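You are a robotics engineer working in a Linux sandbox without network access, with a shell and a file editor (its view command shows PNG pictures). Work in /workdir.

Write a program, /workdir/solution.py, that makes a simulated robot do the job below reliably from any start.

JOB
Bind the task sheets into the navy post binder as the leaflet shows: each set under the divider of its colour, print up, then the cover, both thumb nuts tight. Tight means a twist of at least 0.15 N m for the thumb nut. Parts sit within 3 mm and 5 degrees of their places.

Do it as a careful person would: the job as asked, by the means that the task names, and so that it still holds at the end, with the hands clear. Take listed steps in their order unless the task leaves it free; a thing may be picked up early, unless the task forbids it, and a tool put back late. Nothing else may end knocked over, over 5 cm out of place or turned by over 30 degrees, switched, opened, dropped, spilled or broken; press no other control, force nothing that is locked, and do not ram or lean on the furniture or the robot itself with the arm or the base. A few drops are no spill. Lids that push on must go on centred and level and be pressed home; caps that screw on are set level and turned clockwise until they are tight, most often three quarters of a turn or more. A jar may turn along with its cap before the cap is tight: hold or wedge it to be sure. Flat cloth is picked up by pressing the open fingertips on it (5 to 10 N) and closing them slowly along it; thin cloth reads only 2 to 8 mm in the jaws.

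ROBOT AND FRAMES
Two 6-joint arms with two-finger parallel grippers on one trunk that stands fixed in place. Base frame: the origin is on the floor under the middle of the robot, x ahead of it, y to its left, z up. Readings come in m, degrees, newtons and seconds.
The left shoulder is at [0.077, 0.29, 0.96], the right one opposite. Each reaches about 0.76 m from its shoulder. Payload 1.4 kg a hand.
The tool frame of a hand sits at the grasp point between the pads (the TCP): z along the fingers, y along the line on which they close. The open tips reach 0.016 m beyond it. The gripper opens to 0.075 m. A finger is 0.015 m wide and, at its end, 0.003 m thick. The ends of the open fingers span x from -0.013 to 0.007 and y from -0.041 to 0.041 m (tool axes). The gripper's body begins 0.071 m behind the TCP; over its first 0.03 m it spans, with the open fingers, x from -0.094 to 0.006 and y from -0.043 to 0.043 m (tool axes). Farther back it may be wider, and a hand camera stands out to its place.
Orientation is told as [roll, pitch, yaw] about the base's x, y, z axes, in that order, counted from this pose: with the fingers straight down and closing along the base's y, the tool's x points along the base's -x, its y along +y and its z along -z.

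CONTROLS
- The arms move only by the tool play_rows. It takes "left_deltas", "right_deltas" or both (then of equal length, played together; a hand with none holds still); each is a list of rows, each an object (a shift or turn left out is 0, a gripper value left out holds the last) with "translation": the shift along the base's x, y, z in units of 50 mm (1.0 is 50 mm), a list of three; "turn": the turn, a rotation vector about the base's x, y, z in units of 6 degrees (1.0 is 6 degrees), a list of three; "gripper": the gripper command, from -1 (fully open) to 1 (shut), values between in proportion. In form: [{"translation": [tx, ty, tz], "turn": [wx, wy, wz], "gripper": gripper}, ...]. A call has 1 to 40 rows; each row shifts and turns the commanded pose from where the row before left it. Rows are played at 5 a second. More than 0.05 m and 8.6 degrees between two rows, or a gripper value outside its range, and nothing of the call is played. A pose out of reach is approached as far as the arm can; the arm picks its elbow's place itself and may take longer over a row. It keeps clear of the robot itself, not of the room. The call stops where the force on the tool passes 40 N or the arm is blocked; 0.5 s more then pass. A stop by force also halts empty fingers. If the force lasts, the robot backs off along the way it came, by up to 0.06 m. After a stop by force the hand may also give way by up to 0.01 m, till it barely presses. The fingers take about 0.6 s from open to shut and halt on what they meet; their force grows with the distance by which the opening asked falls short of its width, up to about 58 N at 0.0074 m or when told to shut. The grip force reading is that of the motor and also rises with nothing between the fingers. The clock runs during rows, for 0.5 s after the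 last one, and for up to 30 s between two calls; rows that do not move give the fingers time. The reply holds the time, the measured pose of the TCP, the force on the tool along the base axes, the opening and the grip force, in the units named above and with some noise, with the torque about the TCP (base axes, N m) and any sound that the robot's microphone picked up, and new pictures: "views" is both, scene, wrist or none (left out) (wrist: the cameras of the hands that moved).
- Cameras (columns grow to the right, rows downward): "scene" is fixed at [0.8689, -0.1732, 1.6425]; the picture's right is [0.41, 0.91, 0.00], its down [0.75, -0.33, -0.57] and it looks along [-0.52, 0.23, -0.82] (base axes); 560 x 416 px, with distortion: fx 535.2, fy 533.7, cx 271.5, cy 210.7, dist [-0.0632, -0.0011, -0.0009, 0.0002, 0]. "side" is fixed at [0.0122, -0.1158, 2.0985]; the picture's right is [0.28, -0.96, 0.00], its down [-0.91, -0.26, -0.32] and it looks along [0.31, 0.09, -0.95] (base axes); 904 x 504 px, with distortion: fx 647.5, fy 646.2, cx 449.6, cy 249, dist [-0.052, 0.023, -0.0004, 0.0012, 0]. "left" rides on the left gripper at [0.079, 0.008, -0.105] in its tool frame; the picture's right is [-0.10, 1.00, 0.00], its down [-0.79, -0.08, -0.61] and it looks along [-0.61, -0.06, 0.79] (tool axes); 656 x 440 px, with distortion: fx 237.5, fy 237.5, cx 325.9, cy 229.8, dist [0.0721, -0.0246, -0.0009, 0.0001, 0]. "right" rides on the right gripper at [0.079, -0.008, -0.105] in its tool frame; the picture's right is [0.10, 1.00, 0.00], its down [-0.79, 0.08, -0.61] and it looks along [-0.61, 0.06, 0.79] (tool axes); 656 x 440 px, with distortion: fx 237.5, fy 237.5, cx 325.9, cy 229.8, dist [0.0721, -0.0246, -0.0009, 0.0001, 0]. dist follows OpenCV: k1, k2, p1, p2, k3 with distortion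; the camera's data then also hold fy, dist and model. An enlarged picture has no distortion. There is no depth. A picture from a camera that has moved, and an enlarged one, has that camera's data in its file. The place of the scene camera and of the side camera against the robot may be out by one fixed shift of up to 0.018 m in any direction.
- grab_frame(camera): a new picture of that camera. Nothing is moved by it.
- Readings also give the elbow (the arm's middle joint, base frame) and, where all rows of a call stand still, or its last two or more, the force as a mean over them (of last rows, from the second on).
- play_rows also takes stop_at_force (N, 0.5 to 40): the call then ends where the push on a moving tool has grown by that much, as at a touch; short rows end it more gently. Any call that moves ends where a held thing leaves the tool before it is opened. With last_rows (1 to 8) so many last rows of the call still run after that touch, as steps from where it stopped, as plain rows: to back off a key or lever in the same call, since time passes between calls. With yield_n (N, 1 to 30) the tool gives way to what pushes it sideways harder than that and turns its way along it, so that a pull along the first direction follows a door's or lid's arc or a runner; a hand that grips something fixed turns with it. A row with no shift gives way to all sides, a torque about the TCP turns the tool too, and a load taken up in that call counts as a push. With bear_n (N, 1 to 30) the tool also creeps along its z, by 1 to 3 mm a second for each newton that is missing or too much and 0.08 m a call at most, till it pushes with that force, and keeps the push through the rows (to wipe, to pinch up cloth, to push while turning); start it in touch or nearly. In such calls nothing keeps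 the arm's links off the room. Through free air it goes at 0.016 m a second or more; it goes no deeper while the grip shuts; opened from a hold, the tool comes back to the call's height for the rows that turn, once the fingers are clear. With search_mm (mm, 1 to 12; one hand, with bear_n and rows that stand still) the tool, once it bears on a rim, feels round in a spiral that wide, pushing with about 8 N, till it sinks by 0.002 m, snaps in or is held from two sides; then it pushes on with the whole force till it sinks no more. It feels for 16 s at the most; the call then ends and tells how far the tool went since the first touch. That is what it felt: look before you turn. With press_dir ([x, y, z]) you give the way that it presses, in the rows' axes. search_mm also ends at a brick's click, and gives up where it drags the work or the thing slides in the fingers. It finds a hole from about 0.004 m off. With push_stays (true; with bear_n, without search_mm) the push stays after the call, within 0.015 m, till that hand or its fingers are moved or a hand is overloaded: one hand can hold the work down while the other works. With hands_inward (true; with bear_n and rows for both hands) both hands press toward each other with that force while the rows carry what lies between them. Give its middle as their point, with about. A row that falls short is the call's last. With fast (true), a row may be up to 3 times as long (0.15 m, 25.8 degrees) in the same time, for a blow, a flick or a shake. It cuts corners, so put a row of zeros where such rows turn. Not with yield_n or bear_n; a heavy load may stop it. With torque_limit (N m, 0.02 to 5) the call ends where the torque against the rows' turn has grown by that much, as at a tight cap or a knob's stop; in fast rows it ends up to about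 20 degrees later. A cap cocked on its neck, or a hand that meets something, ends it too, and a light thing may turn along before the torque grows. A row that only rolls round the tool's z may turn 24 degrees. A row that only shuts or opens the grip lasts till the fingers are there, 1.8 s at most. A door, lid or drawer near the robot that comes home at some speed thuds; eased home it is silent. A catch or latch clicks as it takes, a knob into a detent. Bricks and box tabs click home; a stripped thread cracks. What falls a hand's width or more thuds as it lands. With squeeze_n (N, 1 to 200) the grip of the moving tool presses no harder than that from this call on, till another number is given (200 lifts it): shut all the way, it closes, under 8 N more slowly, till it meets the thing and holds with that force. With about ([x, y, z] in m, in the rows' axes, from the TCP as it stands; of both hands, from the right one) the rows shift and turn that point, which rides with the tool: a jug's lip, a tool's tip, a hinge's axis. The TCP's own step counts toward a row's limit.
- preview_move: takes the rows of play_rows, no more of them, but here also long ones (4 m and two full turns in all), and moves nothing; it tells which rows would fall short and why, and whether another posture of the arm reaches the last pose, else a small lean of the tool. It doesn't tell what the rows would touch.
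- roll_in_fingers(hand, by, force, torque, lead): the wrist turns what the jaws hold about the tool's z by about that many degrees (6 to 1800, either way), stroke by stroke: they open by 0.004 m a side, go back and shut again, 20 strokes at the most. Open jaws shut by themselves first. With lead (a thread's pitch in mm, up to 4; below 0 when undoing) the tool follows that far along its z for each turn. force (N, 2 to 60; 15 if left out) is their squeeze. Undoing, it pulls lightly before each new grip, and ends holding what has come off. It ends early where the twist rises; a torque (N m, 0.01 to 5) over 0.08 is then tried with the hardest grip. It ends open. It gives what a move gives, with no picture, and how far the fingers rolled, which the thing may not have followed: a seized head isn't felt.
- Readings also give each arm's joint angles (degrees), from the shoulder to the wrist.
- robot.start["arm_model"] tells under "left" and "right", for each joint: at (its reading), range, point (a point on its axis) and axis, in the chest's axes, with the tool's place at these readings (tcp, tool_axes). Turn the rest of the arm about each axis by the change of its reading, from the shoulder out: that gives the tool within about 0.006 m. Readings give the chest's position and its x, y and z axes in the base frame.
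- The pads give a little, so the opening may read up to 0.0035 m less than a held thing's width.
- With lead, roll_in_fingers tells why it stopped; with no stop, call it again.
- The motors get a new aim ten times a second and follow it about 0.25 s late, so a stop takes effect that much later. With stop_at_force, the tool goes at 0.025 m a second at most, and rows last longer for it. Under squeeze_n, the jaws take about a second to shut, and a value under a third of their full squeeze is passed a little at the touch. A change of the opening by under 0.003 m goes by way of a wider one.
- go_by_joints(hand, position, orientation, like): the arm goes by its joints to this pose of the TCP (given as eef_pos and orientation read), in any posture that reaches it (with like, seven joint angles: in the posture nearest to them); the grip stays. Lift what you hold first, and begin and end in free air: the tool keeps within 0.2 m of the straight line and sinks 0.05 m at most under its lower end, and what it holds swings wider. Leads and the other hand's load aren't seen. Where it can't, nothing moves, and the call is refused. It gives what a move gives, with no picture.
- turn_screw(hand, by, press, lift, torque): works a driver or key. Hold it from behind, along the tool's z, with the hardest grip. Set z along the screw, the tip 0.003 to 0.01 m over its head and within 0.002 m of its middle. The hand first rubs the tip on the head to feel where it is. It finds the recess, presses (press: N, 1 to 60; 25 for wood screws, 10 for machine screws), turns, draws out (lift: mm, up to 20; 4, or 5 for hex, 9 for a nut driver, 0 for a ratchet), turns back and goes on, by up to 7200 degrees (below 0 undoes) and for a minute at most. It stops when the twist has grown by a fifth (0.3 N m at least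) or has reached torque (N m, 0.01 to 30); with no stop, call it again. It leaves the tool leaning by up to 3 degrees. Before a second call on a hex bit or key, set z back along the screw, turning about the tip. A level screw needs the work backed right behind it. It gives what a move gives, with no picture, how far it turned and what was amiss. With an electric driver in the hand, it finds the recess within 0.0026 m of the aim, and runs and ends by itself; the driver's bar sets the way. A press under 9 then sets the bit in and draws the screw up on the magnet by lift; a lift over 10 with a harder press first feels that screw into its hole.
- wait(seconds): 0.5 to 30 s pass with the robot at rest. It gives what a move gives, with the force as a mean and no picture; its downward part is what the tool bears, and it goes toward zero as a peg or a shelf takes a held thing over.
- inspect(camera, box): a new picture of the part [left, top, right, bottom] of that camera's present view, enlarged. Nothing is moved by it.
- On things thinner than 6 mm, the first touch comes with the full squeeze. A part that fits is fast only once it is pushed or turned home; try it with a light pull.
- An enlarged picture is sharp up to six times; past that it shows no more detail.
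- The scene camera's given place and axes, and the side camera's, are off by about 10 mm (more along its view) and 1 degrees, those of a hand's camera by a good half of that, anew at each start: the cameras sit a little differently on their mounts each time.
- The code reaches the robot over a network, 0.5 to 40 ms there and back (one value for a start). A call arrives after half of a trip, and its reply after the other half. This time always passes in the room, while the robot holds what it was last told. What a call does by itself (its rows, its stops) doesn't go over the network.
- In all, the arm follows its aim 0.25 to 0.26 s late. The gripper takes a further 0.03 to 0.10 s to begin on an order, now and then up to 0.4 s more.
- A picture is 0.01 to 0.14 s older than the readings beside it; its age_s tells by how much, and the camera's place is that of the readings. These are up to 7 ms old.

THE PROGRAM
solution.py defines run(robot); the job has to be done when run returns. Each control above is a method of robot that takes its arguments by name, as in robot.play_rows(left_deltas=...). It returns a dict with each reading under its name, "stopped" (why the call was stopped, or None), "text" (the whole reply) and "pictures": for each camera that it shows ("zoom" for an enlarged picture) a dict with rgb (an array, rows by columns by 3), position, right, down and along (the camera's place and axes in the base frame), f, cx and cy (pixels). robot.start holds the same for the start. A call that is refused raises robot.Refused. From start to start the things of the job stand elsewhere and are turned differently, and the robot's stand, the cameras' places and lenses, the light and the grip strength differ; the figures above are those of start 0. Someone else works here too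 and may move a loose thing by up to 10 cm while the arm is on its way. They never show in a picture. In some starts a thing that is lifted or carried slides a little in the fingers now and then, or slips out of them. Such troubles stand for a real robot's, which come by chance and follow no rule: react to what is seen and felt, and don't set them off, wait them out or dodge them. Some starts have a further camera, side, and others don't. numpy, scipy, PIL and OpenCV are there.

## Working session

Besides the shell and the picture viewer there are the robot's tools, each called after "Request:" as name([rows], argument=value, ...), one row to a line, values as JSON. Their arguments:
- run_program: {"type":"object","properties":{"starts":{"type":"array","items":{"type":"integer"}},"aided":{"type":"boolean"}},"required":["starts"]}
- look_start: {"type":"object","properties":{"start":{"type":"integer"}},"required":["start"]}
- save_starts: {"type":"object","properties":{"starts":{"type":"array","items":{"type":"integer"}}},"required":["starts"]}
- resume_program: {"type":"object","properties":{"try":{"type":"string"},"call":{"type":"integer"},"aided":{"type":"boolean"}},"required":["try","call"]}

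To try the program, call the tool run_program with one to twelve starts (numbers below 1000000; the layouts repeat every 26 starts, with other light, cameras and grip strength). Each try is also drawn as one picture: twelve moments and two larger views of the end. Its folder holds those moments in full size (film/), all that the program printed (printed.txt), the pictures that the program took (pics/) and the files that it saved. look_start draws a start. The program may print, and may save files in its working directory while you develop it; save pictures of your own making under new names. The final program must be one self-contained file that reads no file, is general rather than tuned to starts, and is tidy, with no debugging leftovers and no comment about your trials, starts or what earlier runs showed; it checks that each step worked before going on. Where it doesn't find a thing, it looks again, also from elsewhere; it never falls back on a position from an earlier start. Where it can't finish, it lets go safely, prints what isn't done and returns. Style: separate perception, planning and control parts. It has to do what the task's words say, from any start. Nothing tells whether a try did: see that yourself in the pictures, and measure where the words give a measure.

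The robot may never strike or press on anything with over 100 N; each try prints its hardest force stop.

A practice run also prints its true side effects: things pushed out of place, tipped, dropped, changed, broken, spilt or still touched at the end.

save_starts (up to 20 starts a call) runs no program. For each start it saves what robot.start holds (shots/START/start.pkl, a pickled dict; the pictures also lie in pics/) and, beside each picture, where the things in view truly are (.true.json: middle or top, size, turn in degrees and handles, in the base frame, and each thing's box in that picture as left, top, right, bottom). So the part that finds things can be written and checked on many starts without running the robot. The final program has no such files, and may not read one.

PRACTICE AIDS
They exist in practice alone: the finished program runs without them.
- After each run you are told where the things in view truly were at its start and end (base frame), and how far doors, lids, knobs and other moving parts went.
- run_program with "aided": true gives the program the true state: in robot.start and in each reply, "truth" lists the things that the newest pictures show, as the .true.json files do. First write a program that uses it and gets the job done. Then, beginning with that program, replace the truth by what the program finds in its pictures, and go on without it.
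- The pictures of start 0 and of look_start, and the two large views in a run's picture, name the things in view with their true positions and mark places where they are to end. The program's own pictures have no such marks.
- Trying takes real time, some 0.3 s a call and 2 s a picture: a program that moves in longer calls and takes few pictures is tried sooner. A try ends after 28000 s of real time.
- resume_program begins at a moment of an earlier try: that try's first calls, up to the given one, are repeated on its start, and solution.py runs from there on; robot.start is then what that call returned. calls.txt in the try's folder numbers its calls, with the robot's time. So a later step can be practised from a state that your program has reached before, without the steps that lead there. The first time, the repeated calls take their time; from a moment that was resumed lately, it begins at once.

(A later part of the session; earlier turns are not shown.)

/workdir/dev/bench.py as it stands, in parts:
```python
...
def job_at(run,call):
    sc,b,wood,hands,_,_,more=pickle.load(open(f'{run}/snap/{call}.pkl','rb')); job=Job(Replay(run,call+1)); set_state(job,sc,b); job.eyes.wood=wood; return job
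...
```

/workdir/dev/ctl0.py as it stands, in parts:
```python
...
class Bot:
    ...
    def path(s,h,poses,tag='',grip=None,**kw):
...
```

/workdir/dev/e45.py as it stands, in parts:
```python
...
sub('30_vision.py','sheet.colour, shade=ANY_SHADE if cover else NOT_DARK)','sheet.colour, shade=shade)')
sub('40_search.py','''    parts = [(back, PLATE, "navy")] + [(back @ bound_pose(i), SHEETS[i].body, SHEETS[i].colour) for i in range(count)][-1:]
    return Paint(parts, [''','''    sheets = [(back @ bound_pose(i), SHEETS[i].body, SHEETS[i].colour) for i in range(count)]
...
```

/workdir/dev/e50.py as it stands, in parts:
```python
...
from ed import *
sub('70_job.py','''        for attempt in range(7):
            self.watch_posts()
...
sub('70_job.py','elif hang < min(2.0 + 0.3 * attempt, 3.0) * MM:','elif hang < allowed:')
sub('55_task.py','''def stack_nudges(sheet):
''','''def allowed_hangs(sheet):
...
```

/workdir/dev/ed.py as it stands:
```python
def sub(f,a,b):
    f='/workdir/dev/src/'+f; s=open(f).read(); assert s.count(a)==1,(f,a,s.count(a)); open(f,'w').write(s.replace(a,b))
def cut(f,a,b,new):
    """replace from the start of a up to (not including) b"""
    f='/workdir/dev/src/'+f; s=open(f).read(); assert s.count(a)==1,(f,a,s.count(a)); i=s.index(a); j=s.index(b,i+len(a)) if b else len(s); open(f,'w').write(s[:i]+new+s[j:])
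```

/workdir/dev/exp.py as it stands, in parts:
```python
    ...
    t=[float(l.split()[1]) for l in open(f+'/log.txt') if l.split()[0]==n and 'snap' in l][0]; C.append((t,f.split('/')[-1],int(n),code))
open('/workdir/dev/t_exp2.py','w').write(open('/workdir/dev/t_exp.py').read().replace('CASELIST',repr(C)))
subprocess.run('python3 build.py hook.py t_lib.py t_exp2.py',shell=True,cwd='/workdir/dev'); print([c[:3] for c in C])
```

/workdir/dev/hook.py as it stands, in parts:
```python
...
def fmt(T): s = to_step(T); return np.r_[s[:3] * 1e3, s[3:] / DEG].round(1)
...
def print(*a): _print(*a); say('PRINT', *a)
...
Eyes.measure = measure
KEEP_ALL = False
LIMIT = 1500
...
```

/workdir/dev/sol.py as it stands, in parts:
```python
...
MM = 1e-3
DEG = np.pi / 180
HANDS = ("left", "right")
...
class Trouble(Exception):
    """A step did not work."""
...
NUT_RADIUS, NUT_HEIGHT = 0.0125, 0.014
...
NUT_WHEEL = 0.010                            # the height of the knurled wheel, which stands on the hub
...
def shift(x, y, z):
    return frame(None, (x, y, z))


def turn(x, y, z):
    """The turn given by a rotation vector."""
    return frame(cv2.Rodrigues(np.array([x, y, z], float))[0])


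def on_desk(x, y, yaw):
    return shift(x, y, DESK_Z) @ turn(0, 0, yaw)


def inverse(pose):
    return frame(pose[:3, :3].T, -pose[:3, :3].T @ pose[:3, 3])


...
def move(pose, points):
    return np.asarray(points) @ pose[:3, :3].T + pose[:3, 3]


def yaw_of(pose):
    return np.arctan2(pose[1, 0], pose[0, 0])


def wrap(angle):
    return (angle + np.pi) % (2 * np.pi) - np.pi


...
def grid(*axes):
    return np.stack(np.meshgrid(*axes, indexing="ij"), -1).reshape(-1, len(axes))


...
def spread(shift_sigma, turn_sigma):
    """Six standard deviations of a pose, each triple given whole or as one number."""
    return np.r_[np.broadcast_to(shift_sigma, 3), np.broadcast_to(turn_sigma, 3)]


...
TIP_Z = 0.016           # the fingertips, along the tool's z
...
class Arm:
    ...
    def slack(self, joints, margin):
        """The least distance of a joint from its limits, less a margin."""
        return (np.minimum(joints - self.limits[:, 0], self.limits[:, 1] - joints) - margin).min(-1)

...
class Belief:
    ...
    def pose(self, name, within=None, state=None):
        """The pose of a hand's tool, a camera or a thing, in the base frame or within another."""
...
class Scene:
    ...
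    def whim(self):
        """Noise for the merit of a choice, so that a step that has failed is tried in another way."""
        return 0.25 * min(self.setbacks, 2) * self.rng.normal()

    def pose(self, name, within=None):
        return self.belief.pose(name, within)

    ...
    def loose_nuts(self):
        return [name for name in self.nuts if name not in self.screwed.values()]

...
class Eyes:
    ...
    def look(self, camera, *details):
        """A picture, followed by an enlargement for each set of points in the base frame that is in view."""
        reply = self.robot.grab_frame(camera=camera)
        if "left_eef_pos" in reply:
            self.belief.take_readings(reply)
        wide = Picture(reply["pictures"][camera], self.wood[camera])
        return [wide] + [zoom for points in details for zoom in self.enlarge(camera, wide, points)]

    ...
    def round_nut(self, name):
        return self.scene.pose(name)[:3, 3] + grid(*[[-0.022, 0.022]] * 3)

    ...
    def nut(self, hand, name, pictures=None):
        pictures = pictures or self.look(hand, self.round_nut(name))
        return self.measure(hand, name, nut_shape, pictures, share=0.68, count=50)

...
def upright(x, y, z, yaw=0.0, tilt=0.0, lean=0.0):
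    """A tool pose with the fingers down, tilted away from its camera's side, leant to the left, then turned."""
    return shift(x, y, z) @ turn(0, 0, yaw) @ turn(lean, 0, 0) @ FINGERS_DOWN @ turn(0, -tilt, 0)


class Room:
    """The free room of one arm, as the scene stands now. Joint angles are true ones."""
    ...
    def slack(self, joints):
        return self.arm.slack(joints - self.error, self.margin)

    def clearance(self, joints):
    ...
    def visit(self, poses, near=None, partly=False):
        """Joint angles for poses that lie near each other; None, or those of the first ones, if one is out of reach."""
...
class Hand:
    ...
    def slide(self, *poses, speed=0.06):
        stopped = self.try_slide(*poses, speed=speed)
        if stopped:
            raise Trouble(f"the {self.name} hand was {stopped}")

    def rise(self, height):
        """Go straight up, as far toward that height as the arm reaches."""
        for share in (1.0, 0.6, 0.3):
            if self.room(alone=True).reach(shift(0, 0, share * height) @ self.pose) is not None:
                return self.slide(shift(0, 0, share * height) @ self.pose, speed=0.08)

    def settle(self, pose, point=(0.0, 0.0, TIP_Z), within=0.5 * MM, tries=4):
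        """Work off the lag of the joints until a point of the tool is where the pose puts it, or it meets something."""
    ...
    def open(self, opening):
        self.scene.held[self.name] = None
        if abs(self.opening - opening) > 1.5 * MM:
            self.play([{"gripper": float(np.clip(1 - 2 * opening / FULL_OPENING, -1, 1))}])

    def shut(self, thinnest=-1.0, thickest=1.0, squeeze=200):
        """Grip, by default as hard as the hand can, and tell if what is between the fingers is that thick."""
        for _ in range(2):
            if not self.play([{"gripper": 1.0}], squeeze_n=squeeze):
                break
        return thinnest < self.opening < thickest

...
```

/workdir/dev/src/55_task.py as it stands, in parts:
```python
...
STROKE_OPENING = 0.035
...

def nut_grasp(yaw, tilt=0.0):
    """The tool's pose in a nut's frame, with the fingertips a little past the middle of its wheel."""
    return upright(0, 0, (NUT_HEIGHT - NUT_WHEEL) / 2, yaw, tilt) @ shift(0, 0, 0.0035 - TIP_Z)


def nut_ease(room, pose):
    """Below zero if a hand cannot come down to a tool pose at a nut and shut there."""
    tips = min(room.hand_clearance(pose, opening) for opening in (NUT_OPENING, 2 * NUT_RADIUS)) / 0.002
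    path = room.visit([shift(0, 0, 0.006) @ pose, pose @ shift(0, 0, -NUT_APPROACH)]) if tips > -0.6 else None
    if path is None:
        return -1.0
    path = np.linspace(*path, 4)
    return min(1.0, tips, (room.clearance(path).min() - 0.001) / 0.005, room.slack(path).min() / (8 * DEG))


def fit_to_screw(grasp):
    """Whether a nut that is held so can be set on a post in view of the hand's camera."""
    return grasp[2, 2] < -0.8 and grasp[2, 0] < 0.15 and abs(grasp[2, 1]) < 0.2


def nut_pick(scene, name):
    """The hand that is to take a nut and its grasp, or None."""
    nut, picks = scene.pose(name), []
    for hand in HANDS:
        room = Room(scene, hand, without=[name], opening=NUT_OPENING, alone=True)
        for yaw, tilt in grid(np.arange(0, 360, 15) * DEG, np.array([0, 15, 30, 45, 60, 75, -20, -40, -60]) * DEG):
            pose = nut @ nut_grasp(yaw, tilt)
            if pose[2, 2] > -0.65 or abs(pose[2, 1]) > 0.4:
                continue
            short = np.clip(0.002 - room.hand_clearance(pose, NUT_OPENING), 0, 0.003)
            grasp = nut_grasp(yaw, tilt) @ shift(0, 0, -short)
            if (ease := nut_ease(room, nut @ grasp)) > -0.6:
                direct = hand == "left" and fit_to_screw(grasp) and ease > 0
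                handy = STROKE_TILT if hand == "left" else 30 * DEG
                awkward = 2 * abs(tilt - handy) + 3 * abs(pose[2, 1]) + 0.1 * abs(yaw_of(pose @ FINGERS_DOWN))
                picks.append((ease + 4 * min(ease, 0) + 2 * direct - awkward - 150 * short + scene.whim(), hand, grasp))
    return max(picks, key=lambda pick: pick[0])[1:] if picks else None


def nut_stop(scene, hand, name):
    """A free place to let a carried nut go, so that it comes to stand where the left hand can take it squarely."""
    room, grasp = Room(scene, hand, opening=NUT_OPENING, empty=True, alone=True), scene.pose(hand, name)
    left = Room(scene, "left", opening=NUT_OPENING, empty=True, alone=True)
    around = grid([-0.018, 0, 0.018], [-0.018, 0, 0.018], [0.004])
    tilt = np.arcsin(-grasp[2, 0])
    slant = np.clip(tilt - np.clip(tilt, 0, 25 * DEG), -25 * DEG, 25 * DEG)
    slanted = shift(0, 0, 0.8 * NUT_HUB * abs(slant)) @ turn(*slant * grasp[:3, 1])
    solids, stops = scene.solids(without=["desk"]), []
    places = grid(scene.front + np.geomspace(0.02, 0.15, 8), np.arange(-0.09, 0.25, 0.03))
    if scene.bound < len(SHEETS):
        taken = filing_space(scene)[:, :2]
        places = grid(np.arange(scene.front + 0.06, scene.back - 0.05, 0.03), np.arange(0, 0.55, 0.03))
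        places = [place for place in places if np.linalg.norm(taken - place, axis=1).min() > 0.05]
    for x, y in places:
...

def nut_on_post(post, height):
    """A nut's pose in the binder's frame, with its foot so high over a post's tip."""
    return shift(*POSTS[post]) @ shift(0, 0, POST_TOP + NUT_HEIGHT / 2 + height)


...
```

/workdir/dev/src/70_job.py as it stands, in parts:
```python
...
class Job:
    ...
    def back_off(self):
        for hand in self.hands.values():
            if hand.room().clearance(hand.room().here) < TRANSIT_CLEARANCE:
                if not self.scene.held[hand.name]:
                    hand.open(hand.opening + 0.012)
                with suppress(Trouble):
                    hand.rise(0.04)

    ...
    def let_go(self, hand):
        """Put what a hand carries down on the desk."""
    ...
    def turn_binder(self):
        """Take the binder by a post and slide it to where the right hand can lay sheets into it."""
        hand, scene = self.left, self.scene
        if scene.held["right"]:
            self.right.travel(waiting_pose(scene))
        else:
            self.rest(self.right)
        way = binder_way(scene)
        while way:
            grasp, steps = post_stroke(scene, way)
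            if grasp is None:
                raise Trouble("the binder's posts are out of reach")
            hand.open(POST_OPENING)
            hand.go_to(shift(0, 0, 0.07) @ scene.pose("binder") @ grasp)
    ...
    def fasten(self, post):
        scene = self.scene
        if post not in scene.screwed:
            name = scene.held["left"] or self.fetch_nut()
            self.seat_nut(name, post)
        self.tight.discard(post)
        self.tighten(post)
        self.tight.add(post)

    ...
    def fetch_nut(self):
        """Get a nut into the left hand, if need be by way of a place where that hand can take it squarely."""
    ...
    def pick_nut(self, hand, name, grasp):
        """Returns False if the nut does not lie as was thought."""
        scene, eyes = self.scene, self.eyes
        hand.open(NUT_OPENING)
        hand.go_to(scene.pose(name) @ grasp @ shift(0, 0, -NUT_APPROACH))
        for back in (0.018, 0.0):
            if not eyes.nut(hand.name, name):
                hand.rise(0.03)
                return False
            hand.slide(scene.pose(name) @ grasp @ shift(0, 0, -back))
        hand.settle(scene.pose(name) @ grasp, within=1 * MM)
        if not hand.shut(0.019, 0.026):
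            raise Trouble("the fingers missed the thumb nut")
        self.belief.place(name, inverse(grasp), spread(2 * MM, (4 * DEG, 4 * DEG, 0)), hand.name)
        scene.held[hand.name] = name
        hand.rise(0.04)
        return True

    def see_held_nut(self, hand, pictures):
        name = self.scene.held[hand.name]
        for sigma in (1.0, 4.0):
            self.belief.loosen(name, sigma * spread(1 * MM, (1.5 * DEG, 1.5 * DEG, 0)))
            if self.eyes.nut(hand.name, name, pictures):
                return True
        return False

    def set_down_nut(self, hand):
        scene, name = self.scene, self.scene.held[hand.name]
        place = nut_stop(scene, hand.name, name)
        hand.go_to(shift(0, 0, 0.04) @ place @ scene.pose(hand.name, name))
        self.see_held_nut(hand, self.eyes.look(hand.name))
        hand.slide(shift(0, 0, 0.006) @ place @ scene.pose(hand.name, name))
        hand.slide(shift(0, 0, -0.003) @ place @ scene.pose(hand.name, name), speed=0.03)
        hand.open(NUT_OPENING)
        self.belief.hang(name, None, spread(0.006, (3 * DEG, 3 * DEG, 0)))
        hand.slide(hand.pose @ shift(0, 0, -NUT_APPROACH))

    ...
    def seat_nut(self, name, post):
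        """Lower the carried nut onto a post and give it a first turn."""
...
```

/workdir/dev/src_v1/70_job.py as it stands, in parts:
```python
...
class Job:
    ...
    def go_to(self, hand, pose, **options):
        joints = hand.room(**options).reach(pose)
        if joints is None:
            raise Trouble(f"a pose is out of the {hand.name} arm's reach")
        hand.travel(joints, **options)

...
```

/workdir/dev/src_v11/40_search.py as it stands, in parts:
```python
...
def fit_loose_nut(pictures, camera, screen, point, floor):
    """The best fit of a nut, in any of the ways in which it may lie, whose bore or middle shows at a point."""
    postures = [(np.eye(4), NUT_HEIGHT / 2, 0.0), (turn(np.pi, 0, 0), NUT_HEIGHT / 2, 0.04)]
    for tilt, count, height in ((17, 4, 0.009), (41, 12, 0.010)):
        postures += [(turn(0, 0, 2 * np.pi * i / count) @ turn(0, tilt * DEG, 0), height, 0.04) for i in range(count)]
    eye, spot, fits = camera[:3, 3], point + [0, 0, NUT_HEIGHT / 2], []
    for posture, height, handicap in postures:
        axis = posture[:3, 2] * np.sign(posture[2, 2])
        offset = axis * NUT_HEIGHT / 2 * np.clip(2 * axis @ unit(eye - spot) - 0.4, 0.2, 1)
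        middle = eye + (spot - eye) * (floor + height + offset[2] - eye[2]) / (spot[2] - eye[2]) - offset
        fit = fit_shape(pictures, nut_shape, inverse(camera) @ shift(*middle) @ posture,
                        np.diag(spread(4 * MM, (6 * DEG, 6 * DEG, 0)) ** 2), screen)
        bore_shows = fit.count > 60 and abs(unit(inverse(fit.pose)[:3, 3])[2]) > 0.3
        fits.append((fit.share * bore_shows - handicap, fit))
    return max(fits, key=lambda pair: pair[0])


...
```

```bash
cd /workdir/dev; export OMP_NUM_THREADS=1 OPENBLAS_NUM_THREADS=1; cat > e51.py <<'EOF'
import sys; sys.path.insert(0,'/workdir/dev')
from ed import *
sub('55_task.py','''

def nut_grasp(yaw, tilt=0.0):
    """The tool's pose in a nut's frame, with the fingertips a little past the middle of its wheel."""
    return upright(0, 0, (NUT_HEIGHT - NUT_WHEEL) / 2, yaw, tilt) @ shift(0, 0, 0.0035 - TIP_Z)
''','''WHEEL_MIDDLE = np.array([0, 0, (NUT_HEIGHT - NUT_WHEEL) / 2])
PICK_TILTS = np.array([0, 15, 30, 45, 60, 75, -20, -40, -60, 160, 180, 200]) * DEG    # against a nut's axis
SWING = np.array([-42, 40]) * DEG                   # the tilts at which the hand's camera and body near the desk


def nut_grasp(yaw, tilt=0.0):
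    """The tool's pose in a nut's frame, with the fingertips a little past the middle of its wheel."""
    return upright(*WHEEL_MIDDLE, yaw, tilt) @ shift(0, 0, 0.0035 - TIP_Z)


def grasp_tilt(grasp):
    return np.arctan2(-grasp[2, 0], -grasp[2, 2])
''')
sub('55_task.py','np.array([0, 15, 30, 45, 60, 75, -20, -40, -60]) * DEG):','PICK_TILTS):')
sub('55_task.py','    tilt = np.arcsin(-grasp[2, 0])\n','    tilt = grasp_tilt(grasp)\n')
sub('55_task.py','''def nut_on_post(post, height):''','''def swinging_place(scene, hand, name):
    """A free place on the desk, turned so that the hand can swing low over a nut that stands there."""
    room, places = Room(scene, hand, opening=STROKE_OPENING, empty=True, alone=True), []
    for x, y, yaw in grid(np.arange(scene.front + 0.05, scene.back - 0.08, 0.03), np.arange(-0.5, 0.6, 0.04),
                          np.arange(-150, 151, 30) * DEG):
        place = on_desk(x, y, yaw)
        swing = (place @ shift(0, 0, NUT_RADIUS - WHEEL_MIDDLE[2]) @ nut_grasp(0, tilt)
                 for tilt in np.linspace(*SWING, 5))
        if (path := room.visit(swing)) is not None and room.clearance(path).min() > 0.002:
            far = np.linalg.norm((place - scene.pose(name))[:3, 3])
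            ease = min(room.slack(path).min() / (8 * DEG), room.clearance(path).min() / 0.004, 1.0)
            places.append((ease - 2 * far - 0.2 * abs(yaw) + scene.whim(), place))
    if not places:
        raise Trouble("there is no place to turn a nut over")
    return max(places, key=lambda pair: pair[0])[1]


def nut_swing(grasp):
    """How a nut that is held hub up is stood on its face or its rim, and taken anew. Returns, in the frame of
    the place, how it stands, the tool's pose that stands it there, and those that swing round it."""
    tilt = grasp_tilt(grasp)
    on_rim = abs(tilt) < 147 * DEG
    lean, height = (-np.sign(tilt) * np.pi / 2, NUT_RADIUS) if on_rim else (np.pi, NUT_WHEEL / 2)
    first, last = np.clip(wrap(tilt + lean), *SWING), SWING[int(on_rim and tilt < 0)]
    stands = shift(0, 0, height) @ turn(0, -lean, 0) @ shift(*-WHEEL_MIDDLE)
    down = upright(0, 0, height, 0, first) @ shift(*-move(inverse(grasp), WHEEL_MIDDLE))
    pivot = shift(0, 0, max(height, 0.009) - WHEEL_MIDDLE[2])
    return stands, down, [pivot @ nut_grasp(0, tilt) for tilt in np.linspace(first, last, 12)]


def nut_on_post(post, height):''')
sub('70_job.py','''            name = scene.held["left"] or self.fetch_nut()
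            self.seat_nut(name, post)
''','''            name = scene.held["left"]
            self.seat_nut(name if name and fit_to_screw(scene.pose("left", name)) else self.fetch_nut(), post)
''')
sub('70_job.py','''            if scene.held["right"]:
                self.set_down_nut(self.right)
            name, hand, grasp''','''            for hand in self.hands.values():
                self.let_go(hand)
            name, hand, grasp''')
sub('70_job.py','''    def set_down_nut(self, hand):
        scene, name = self.scene, self.scene.held[hand.name]
''','''    def swing_round_nut(self, hand, place):
        """Stand the carried nut on the desk, swing the fingers round it while they fence it in, and grip again."""
        scene, name = self.scene, self.scene.held[hand.name]
        stands, down, swing = nut_swing(scene.pose(hand.name, name))
        hand.go_to(shift(0, 0, 0.03) @ place @ down)
        hand.slide(shift(0, 0, 0.008) @ place @ down)
        hand.settle(shift(0, 0, -0.001) @ place @ down, within=1.5 * MM)
        hand.open(STROKE_OPENING)
        self.belief.place(name, place @ stands, spread(3 * MM, (4 * DEG, 4 * DEG, 0)))
        hand.slide(*[shift(0, 0, 0.002) @ place @ pose for pose in swing], speed=0.08)
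        if not self.eyes.nut(hand.name, name):
            hand.rise(0.03)
            raise Trouble("the thumb nut does not stand where it was put")
        seen = move(scene.pose(name), WHEEL_MIDDLE) - move(place @ stands, WHEEL_MIDDLE)
        hand.settle(shift(*seen) @ place @ swing[-1], within=1 * MM)
        self.grip_nut(hand, name, scene.pose(hand.name, name))
        self.see_held_nut(hand, self.eyes.look(hand.name, self.eyes.round_nut(name)))

    def set_down_nut(self, hand):
        """Put the carried nut down on its hub."""
        scene, name = self.scene, self.scene.held[hand.name]
        for _ in range(4):
            if abs(grasp_tilt(scene.pose(hand.name, name))) > 85 * DEG:
                self.swing_round_nut(hand, swinging_place(scene, hand.name, name))
''')
sub('70_job.py','''        hand.settle(scene.pose(name) @ grasp, within=1 * MM)
        if not hand.shut(0.019, 0.026):
            raise Trouble("the fingers missed the thumb nut")
        self.belief.place(name, inverse(grasp), spread(2 * MM, (4 * DEG, 4 * DEG, 0)), hand.name)
        scene.held[hand.name] = name
        hand.rise(0.04)
        return True
''','''        hand.settle(scene.pose(name) @ grasp, within=1 * MM)
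        self.grip_nut(hand, name, grasp)
        return True

    def grip_nut(self, hand, name, grasp):
        if not hand.shut(0.019, 0.026):
            raise Trouble("the fingers missed the thumb nut")
        self.belief.place(name, inverse(grasp), spread(2 * MM, (4 * DEG, 4 * DEG, 0)), hand.name)
        self.scene.held[hand.name] = name
        hand.rise(0.04)
''')
EOF
python3 e51.py; sed -i 's/^KEEP_ALL = False/KEEP_ALL = False/' hook.py; python3 exp.py "044_start203:434:job.persist(job.fetch_nut, tries=2); _print(fmt(scene.pose('left', scene.held['left'])))"; cat > t41.py <<'EOF'
from bench import *
import time
job=job_at('/workdir/runs/044_start203',434); scene=job.scene
name=scene.loose_nuts(); print(name, scene.nuts)
name=name[0]; t=time.time(); pick=nut_pick(scene,name); print(pick[0], grasp_tilt(pick[1])/DEG, time.time()-t)
for hand in HANDS:
    t=time.time(); p=swinging_place(scene,hand,name); print(hand, p[:3,3], yaw_of(p)/DEG, time.time()-t)
for tl in (180,200,138,-130):
    g=nut_grasp(0.3,tl*DEG); s,d,sw=nut_swing(g); print(tl,'held', fmt(d@inverse(g)), (d@inverse(g))[:3,2].round(2),'stands',fmt(s),s[:3,2].round(2),'new tilt',grasp_tilt(inverse(s)@sw[-1])/DEG)
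EOF
head -12 dbg.py; python3 t41.py
```

```text
[(717.4, '044_start203', 434)]
import sys; sys.path.insert(0,'/workdir/dev')
import numpy as np, cv2, pickle, json, glob
import sol
from sol import *
from sheet import montage
np.set_printoptions(linewidth=200,suppress=True,precision=2)
def fmt(T): s=to_step(T); return np.r_[s[:3]*1e3,s[3:]/DEG].round(2)
def overlay(pic,shape,pose,screen,scale=1,gain=1.4,im=None):
    if im is None:
        im=(255*(pic.rgb[...,::-1]/255.)**(1/gain)).astype(np.uint8); im=cv2.resize(im,None,fx=scale,fy=scale,interpolation=cv2.INTER_CUBIC)
    p=Probe(pic,shape,pose,screen,6)
    if p.count:
['thumb nut 2'] ['thumb nut 1', 'thumb nut 2']
right 180.0 0.5432050228118896
left [0.47 0.06 0.75] 59.99999999999999 7.676394701004028
right [ 0.38 -0.42  0.75] -90.0 7.705399036407471
180 held [ -0.     0.     7.   -26.9  177.98  -0.  ] [ 0.  0. -1.] stands [   0.    0.    7.   -0. -180.   -0.] [-0.  0. -1.] new tilt 138.0
200 held [   0.      0.      7.     26.9  -177.98   -0.  ] [-0.  0. -1.] stands [   0.    0.    7.   -0. -180.   -0.] [-0.  0. -1.] new tilt 138.0
138 held [ -1.98   0.    12.78 -14.69  97.18 -12.77] [ 0.99  0.   -0.14] stands [-2.   0.  12.5  0.  90.   0. ] [1. 0. 0.] new tilt 48.0
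-130 held [  2.     0.    12.5   13.49 -89.26 -13.49] [-1.  0. -0.] stands [  2.    0.   12.5  -0.  -90.   -0. ] [-1.  0.  0.] new tilt -50.00000000000001
```

Request:
resume_program(try="044_start203", call=434)

```text
start 203: the program ran to its end; ended at 825 s after 65 calls; force stops 0; side effects: binder nut0 is still touched; picture: runs/045_start203/film.png
truly, at the start (base frame, m): navy post binder middle [0.471, 0.121, 0.767], turned -56.0 degrees; yellow task sheet set middle [0.47, -0.223, 0.83], turned -96.0 degrees; yellow divider middle [0.47, -0.315, 0.837], turned 90.0 degrees; pink task sheet set middle [0.47, -0.285, 0.83], turned -96.0 degrees; pink divider middle [0.47, -0.129, 0.837], turned 90.0 degrees; blue task sheet set middle [0.47, -0.161, 0.83], turned -96.0 degrees; blue divider middle [0.47, -0.253, 0.837], turned 90.0 degrees; navy binder cover middle [0.47, -0.192, 0.841], turned -95.0 degrees; thumb nut middle [0.442, -0.414, 0.757], turned 56.0 degrees; thumb nut middle [0.361, -0.056, 0.758], turned -74.0 degrees; desk sorter middle [0.47, -0.2, 0.776], turned -90.0 degrees; glue stick cap middle [0.64, -0.24, 0.831], turned -90.0 degrees; glue stick middle [0.64, -0.24, 0.793], turned -90.0 degrees; highlighter middle [0.612, -0.413, 0.759], turned 177.0 degrees; highlighter cap middle [0.609, -0.461, 0.759], turned 178.0 degrees; marker pen middle [0.652, -0.403, 0.759], turned 3.0 degrees
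truly, at the end (base frame, m): navy post binder middle [0.479, 0.296, 0.767], turned -74.0 degrees; yellow task sheet set middle [0.477, 0.3, 0.756], turned -74.0 degrees; yellow divider middle [0.479, 0.294, 0.759], turned -74.0 degrees; pink task sheet set middle [0.477, 0.301, 0.763], turned -74.0 degrees; pink divider middle [0.479, 0.294, 0.766], turned -75.0 degrees; blue task sheet set middle [0.478, 0.3, 0.769], turned -74.0 degrees; blue divider middle [0.479, 0.294, 0.772], turned -74.0 degrees; navy binder cover middle [0.479, 0.296, 0.775], turned -74.0 degrees; thumb nut middle [0.384, -0.023, 0.793], turned 49.0 degrees; thumb nut middle [0.5, 0.372, 0.783], turned 49.0 degrees; desk sorter middle [0.47, -0.2, 0.776], turned -90.0 degrees; glue stick middle [0.64, -0.24, 0.793], turned -90.0 degrees; glue stick cap middle [0.64, -0.24, 0.831], turned -90.0 degrees; binder leaflet middle [0.73, 0.055, 0.883], turned -90.0 degrees; highlighter cap middle [0.609, -0.461, 0.759], turned 178.0 degrees; highlighter middle [0.612, -0.413, 0.759], turned 177.0 degrees
truly, parts that move: stapler arm turns from 0 (shut) to 9 (open) degrees: -0 at the start, -0 to -0 on the way, -0 at the end
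[ -2.6   0.2  12.5  -0.  164.5  -0.3]
clock 824.9
```

```bash
cd /workdir/dev; cut -c1-150 ../runs/045_start203/log.txt; cat m.py
```

```text
 434  717.9  > fetch_nut
 434  717.9   > let_go left
 434  717.9   > let_go right
 434  717.9   > find_nut
 434  717.9    > nut_places
 434  717.9     = <generator object Job.nut_places at 0x7efc9fa75fe0> 
 435  720.8    > look_at right [0.44, -0.383, 0.753]
 436  723.6     = True 
 437  723.6    m153 right sorter: True 1.00 1.00 156 d [ 1.  -1.  -0.6 -0.2 -0.1 -0. ]
 438  723.6    found thumb nut 2 [ 439.6 -382.1  754.5] tilt 180
 438  723.6    = ('thumb nut 2', 'right', '.') 
 438  723.6   > pick_nut right thumb nut 2 .
 442  729.3    m154 right thumb nut 2: True 0.90 0.88 244 d [ 0.5 -0.5 -0.4 -0.1 -0.1 -0.1]
 445  730.9    m155 right thumb nut 2: True 0.85 0.84 244 d [ 0.3 -0.  -0.1  0.  -0.  -0. ]
 446  732.0    > grip_nut right thumb nut 2 .
 446  732.0     > shut 0.019 0.026
 447  733.1      = True right 22.0 F 3
 448  734.5    = True 
 450  734.5   m156 right thumb nut 2: True 0.88 0.86 174 d [ 0.9 -0.3 -1.2 -0.   0.1  0. ]
 450  734.5   > set_down_nut right
 450  734.5    > swing_round_nut right .
 457  756.0     m157 right thumb nut 2: True 0.83 0.80 236 d [ 2.9 -0.8  2.7  0.5 -0.  -0.1]
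 459  757.9     > grip_nut right thumb nut 2 .
 459  757.9      > shut 0.019 0.026
 460  758.9       = True right 21.7 F 18
 463  760.0     m158 right thumb nut 2: True 0.82 0.79 176 d [ 0.3  1.1  1.5 -0.1  0.3  0. ]
 463  760.0    > swing_round_nut right .
 470  784.7     m159 right thumb nut 2: True 0.72 0.71 152 d [ 8.2 -1.6 -2.9 -0.6  5.4 -0.2]
 473  787.4     > grip_nut right thumb nut 2 .
 473  787.4      > shut 0.019 0.026
 474  788.3       = True right 21.7 F 28
 477  789.5     m160 right thumb nut 2: False 0.37 0.37 182 d [-4.8  4.6 -2.6 -0.1  7.3  0. ]
 477  789.5     m161 right thumb nut 2: False 0.60 0.59 102 d [ 8.7  2.2 -3.5 -0.2  0.5  0. ]
 479  797.9    m162 right thumb nut 2: False 0.63 0.55 41 d [ -1.9  -4.3  12.7  -4.2 -17.9   0.1]
 479  797.9    m163 right thumb nut 2: False 0.59 0.54 41 d [ -2.4  -4.4  12.7  -4.1 -17.7   0.1]
 483  804.2   > let_go left
 483  804.2   > let_go right
 483  804.2   > find_nut
 483  804.2    > nut_places
 483  804.2     = <generator object Job.nut_places at 0x7efc9fa75fe0> 
 484  809.2    > look_at left [0.393, -0.029, 0.761]
 485  814.3     = True 
 486  814.3    m164 left sorter: True 0.99 0.99 230 d [ 5.4  3.6 -0.7 -0.5  0.5  0.5]
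 487  814.3    found thumb nut 2 [386.6 -26.4 759.1] tilt 0
 487  814.3    = ('thumb nut 2', 'left', '.') 
 487  814.3   > pick_nut left thumb nut 2 .
 491  820.0    m165 left thumb nut 2: True 0.95 0.94 196 d [ 0.5 -0.2 -0.2  0.1 -0.   0. ]
 494  821.6    m166 left thumb nut 2: True 0.93 0.93 196 d [ 0.1 -0.4  0.1 -0.1  0.1  0. ]
 495  822.7    > grip_nut left thumb nut 2 .
 495  822.7     > shut 0.019 0.026
 496  823.6      = True left 23.2 F 6
 497  824.9    = True 
 499  824.9   m167 left thumb nut 2: True 0.96 0.95 128 d [-0.7 -0.2  1.6  0.2  0.6 -0. ]
 499  824.9   = thumb nut 2 
import sys,glob; from dbg import *
run=glob.glob(f'/workdir/runs/{sys.argv[1]}*')[0]
ims=[cv2.imread(f'{run}/m/{n}.jpg') for n in sys.argv[2:]]
tiles=[]
for n,im in zip(sys.argv[2:],ims):
    cv2.putText(im,n,(4,18),0,0.6,(0,255,255),2)
    k=max(1,round(im.shape[1]/656)); w=im.shape[1]//k; tiles+=[im[:,i*w:(i+1)*w] for i in range(k)]
montage(tiles,2 if len(tiles)<5 else 3,'/workdir/out/a.jpg',1,656 if len(tiles)<5 else 520)
```

```bash
cd /workdir/dev; python3 m.py 045_start203 157 158 159 160 161 162
```

```text
(no output)
```

View /workdir/out/a.jpg

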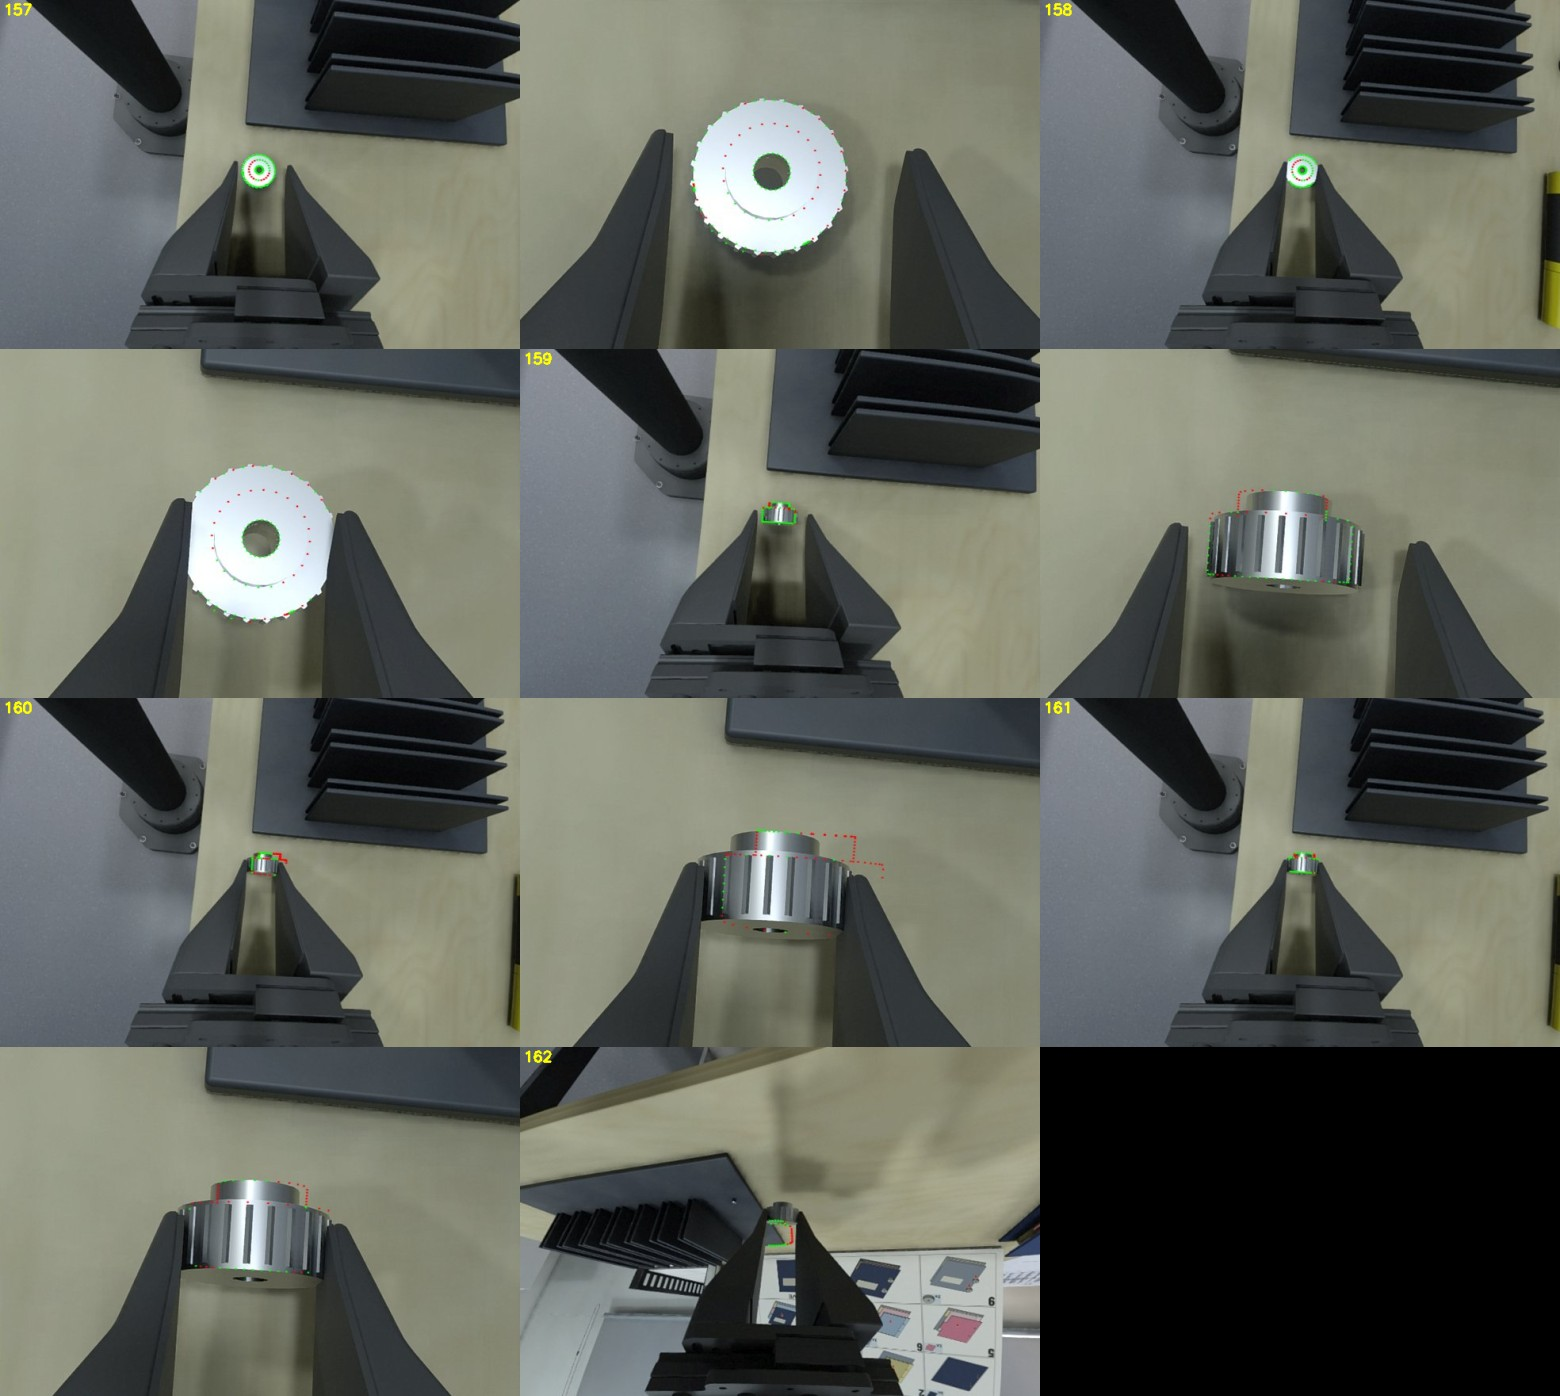

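```bash
cd /workdir/dev; export OMP_NUM_THREADS=1 OPENBLAS_NUM_THREADS=1; cat > e52.py <<'EOF'
import sys; sys.path.insert(0,'/workdir/dev')
from ed import *
cut('70_job.py','    def swing_round_nut(self, hand, place):','        place = nut_stop(scene, hand.name, name)','''    def turn_nut_over(self, hand):
        """Stand the carried nut on the desk, swing the fingers round it while they fence it in, and grip it again."""
        scene, name = self.scene, self.scene.held[hand.name]
        place = swinging_place(scene, hand.name, name)
        for _ in range(3):
            stands, down, swing = nut_swing(scene.pose(hand.name, name))
            hand.go_to(shift(0, 0, 0.03) @ place @ down)
            hand.slide(shift(0, 0, 0.008) @ place @ down)
            hand.settle(shift(0, 0, -0.001) @ place @ down, within=1.5 * MM)
            hand.open(STROKE_OPENING)
            self.belief.place(name, place @ stands, spread(3 * MM, (4 * DEG, 4 * DEG, 0)))
            hand.slide(*[shift(0, 0, 0.002) @ place @ pose for pose in swing], speed=0.08)
            if stands[2, 2] < -0.5:     # on its rim it is seen from the side, where the knurling misleads
                self.eyes.nut(hand.name, name)
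            seen = move(scene.pose(name), WHEEL_MIDDLE) - move(place @ stands, WHEEL_MIDDLE)
            hand.settle(shift(*seen) @ place @ swing[-1], within=1 * MM)
            self.grip_nut(hand, name, scene.pose(hand.name, name))
            self.see_held_nut(hand, self.eyes.look(hand.name, self.eyes.round_nut(name)))
            if not is_hub_up(scene.pose(hand.name, name)):
                return
        raise Trouble("the thumb nut does not turn over")

    def set_down_nut(self, hand):
        scene, name = self.scene, self.scene.held[hand.name]
        if is_hub_up(scene.pose(hand.name, name)):
            self.turn_nut_over(hand)
''')
sub('55_task.py','''def nut_ease(room, pose):''','''def is_hub_up(grasp):
    return abs(grasp_tilt(grasp)) > 85 * DEG


def nut_ease(room, pose):''')
sub('40_search.py','((17, 4, 0.009), (41, 12, 0.010)):','((17, 4, 0.009), (41, 12, 0.010), (89, 16, NUT_RADIUS)):')
EOF
python3 e52.py; grep -n "def spot_nuts" -A42 src/40_search.py
python3 exp.py "044_start203:434:
name,hand,grasp=job.find_nut(); job.pick_nut(hand,name,grasp); job.see_held_nut(hand, job.eyes.look(hand.name, job.eyes.round_nut(name)))
job.turn_nut_over(hand); _print('tilt', grasp_tilt(scene.pose(hand.name,name))/DEG)
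place=swinging_place(scene,hand.name,name); g=scene.pose(hand.name,name)
down=upright(0,0,NUT_RADIUS,0,grasp_tilt(g)-np.pi/2)@shift(*-move(inverse(g),WHEEL_MIDDLE))
hand.go_to(shift(0,0,0.03)@place@down); hand.slide(shift(0,0,0.008)@place@down); hand.settle(shift(0,0,-0.001)@place@down); hand.open(NUT_OPENING); job.belief.hang(name,None,spread(0.05,30*DEG)); hand.rise(0.05)
job.persist(job.fetch_nut, tries=2); _print(fmt(scene.pose('left', scene.held['left'])))"
```

```text
175:def spot_nuts(picture, camera, screen, reach, near=None):
176-    """Scores and places, the likeliest first, of steel discs with a hole, and of any steel spot near a given point."""
177-    cell, height = 1.25 * MM, DESK_Z + NUT_HEIGHT + 0.002
178-    xs, ys = (np.arange(low, high, cell) for low, high in zip(*reach))
179-    colours, seen, inside = from_above(picture, camera, xs, ys, height)
180-    colours = cv2.GaussianBlur(colours, (0, 0), 0.7)
181-    look = np.dstack([2.5 * picture.tint(colours), np.log(colours.mean(2) + 12)]).astype(np.float32)
182-
183-    def ring(radius):
184-        angles = np.arange(12) * np.pi / 6
185-        return [np.roll(look, tuple(np.rint(radius / cell * np.array([np.cos(a), np.sin(a)])).astype(int)), (0, 1))
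186-                for a in angles]
187-
188-    def differ(a, b):
189-        return np.linalg.norm(a - b, axis=-1)
190-
191-    face = ring(0.0068)
192-    mean = np.mean(face, 0)
193-    uneven = np.mean([differ(sample, mean) for sample in face], 0)
194-    hole = differ(look, mean)
195-    rim = np.mean([np.tanh(differ(outer, inner) / 0.35) for outer, inner in zip(ring(0.016), face)], 0)
196-    steel = np.exp(-0.5 * np.square(mean[..., :2] / 2.5 - TINTS["steel"][:2]).sum(-1) / 0.15 ** 2)
197-    bored = hole ** 2 / (hole ** 2 + (1.5 * uneven + 0.1) ** 2)
198-    if near is not None:
199-        bored = np.maximum(bored, 0.9 * np.exp(-(np.hypot(xs[:, None] - near[0], ys - near[1]) / 0.05) ** 4))
200-    score = (inside * steel * rim * bored).astype(np.float32)
201-    peaks = np.argwhere((score > 0.2) & (score == cv2.dilate(score, np.ones((25, 25)))))
202-    if len(peaks):
203-        peaks = peaks[~screen.hides(seen[tuple(peaks.T)])]
204-    spots = [(score[i, j], np.array([xs[i], ys[j], height - NUT_HEIGHT / 2])) for i, j in peaks]
205-    return sorted(spots, key=lambda spot: -spot[0])
206-
207-
208-def fit_loose_nut(pictures, camera, screen, point, floor):
209-    """The best fit of a nut, in any of the ways in which it may lie, whose bore or middle shows at a point."""
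210-    postures = [(np.eye(4), NUT_HEIGHT / 2, 0.0), (turn(np.pi, 0, 0), NUT_HEIGHT / 2, 0.04)]
211-    for tilt, count, height in ((17, 4, 0.009), (41, 12, 0.010), (89, 16, NUT_RADIUS)):
212-        postures += [(turn(0, 0, 2 * np.pi * i / count) @ turn(0, tilt * DEG, 0), height, 0.04) for i in range(count)]
213-    eye, spot, fits = camera[:3, 3], point + [0, 0, NUT_HEIGHT / 2], []
214-    for posture, height, handicap in postures:
215-        axis = posture[:3, 2] * np.sign(posture[2, 2])
216-        offset = axis * NUT_HEIGHT / 2 * np.clip(2 * axis @ unit(eye - spot) - 0.4, 0.2, 1)
217-        middle = eye + (spot - eye) * (floor + height + offset[2] - eye[2]) / (spot[2] - eye[2]) - offset
[(717.4, '044_start203', 434)]
```

Request:
resume_program(try="044_start203", call=434)

```text
start 203: the program ran to its end; ended at 759 s after 27 calls; force stops 0; side effects: none; picture: runs/046_start203/film.png
truly, at the start (base frame, m): navy post binder middle [0.471, 0.121, 0.767], turned -56.0 degrees; yellow task sheet set middle [0.47, -0.223, 0.83], turned -96.0 degrees; yellow divider middle [0.47, -0.315, 0.837], turned 90.0 degrees; pink task sheet set middle [0.47, -0.285, 0.83], turned -96.0 degrees; pink divider middle [0.47, -0.129, 0.837], turned 90.0 degrees; blue task sheet set middle [0.47, -0.161, 0.83], turned -96.0 degrees; blue divider middle [0.47, -0.253, 0.837], turned 90.0 degrees; navy binder cover middle [0.47, -0.192, 0.841], turned -95.0 degrees; thumb nut middle [0.442, -0.414, 0.757], turned 56.0 degrees; thumb nut middle [0.361, -0.056, 0.758], turned -74.0 degrees; desk sorter middle [0.47, -0.2, 0.776], turned -90.0 degrees; glue stick cap middle [0.64, -0.24, 0.831], turned -90.0 degrees; glue stick middle [0.64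, -0.24, 0.793], turned -90.0 degrees; highlighter middle [0.612, -0.413, 0.759], turned 177.0 degrees; highlighter cap middle [0.609, -0.461, 0.759], turned 178.0 degrees; marker pen middle [0.652, -0.403, 0.759], turned 3.0 degrees
truly, at the end (base frame, m): navy post binder middle [0.479, 0.296, 0.767], turned -74.0 degrees; yellow task sheet set middle [0.477, 0.3, 0.756], turned -74.0 degrees; yellow divider middle [0.479, 0.294, 0.759], turned -74.0 degrees; pink task sheet set middle [0.477, 0.301, 0.763], turned -74.0 degrees; navy binder cover middle [0.479, 0.296, 0.775], turned -74.0 degrees; thumb nut middle [0.397, -0.511, 0.757], turned 162.0 degrees; thumb nut middle [0.5, 0.372, 0.783], turned 49.0 degrees; highlighter cap middle [0.609, -0.461, 0.759], turned 178.0 degrees; highlighter middle [0.612, -0.413, 0.759], turned 177.0 degrees; marker pen cap middle [0.654, -0.451, 0.759], turned 2.0 degrees; marker pen middle [0.652, -0.403, 0.759], turned 3.0 degrees; desk sorter middle [0.47, -0.2, 0.776], turned -90.0 degrees; glue stick middle [0.64, -0.24, 0.793], turned -90.0 degrees; glue stick cap middle [0.64, -0.24, 0.831], turned -90.0 degrees
truly, parts that move: stapler arm turns from 0 (shut) to 9 (open) degrees: -0 at the start, -0 to -0 on the way, -0 at the end
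Stopped the fingers missed the thumb nut
clock 759.4
```

```bash
cd /workdir/dev; grep -v "let_go\|nut_places" ../runs/046_start203/log.txt | cut -c1-130 | head -120
```

```text
 434  717.9  > find_nut
 435  720.8   > look_at right [0.44, -0.383, 0.753]
 436  723.6    = True 
 437  723.6   m153 right sorter: True 1.00 1.00 156 d [ 0.9 -1.  -0.7 -0.2 -0.1 -0. ]
 438  723.6   found thumb nut 2 [ 439.5 -382.1  754.4] tilt 180
 438  723.6   = ('thumb nut 2', 'right', '.') 
 438  723.6  > pick_nut right thumb nut 2 .
 442  730.7   m154 right thumb nut 2: True 0.90 0.89 244 d [ 0.9 -1.3 -0.2  0.   0.  -0.1]
 445  732.2   m155 right thumb nut 2: True 0.85 0.84 244 d [-0.1  0.1 -0.4 -0.  -0.1 -0. ]
 446  733.4   > grip_nut right thumb nut 2 .
 446  733.4    > shut 0.019 0.026
 447  734.8     = True right 22.8 F 6
 448  736.1   = True 
 450  736.1  m156 right thumb nut 2: True 0.88 0.85 192 d [-0.7 -0.1 -0.4 -0.2 -0.1 -0. ]
 450  736.1  > turn_nut_over right
 457  755.9   m157 right thumb nut 2: True 0.92 0.89 236 d [ 1.   2.3  3.7  0.1 -0.5  0.1]
 460  758.3   > grip_nut right thumb nut 2 .
 460  758.3    > shut 0.019 0.026
 461  759.4     = False right 0.0 F 20
 461  759.4    ! the fingers missed the thumb nut
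 461  759.4   ! the fingers missed the thumb nut
 461  759.4  PRINT Stopped the fingers missed the thumb nut
```

```bash
cd /workdir/dev; python3 m.py 046_start203 156 157; tail -12 ../runs/046_start203/calls.txt | cut -c1-260; cat > t42.py <<'EOF'
import sys; from dbg import *
import pickle
EOF
sed -n 1,60p src/45_eyes.py | grep -n "def measure" -A28
```

```text
450 736.2 s inspect
451 748.2 s play_rows
452 749.5 s play_rows
453 750.4 s play_rows
454 751.4 s play_rows
455 755.9 s play_rows
456 755.9 s grab_frame
457 755.9 s inspect
458 756.9 s play_rows
459 757.6 s play_rows
460 758.3 s play_rows
461 759.4 s play_rows
```

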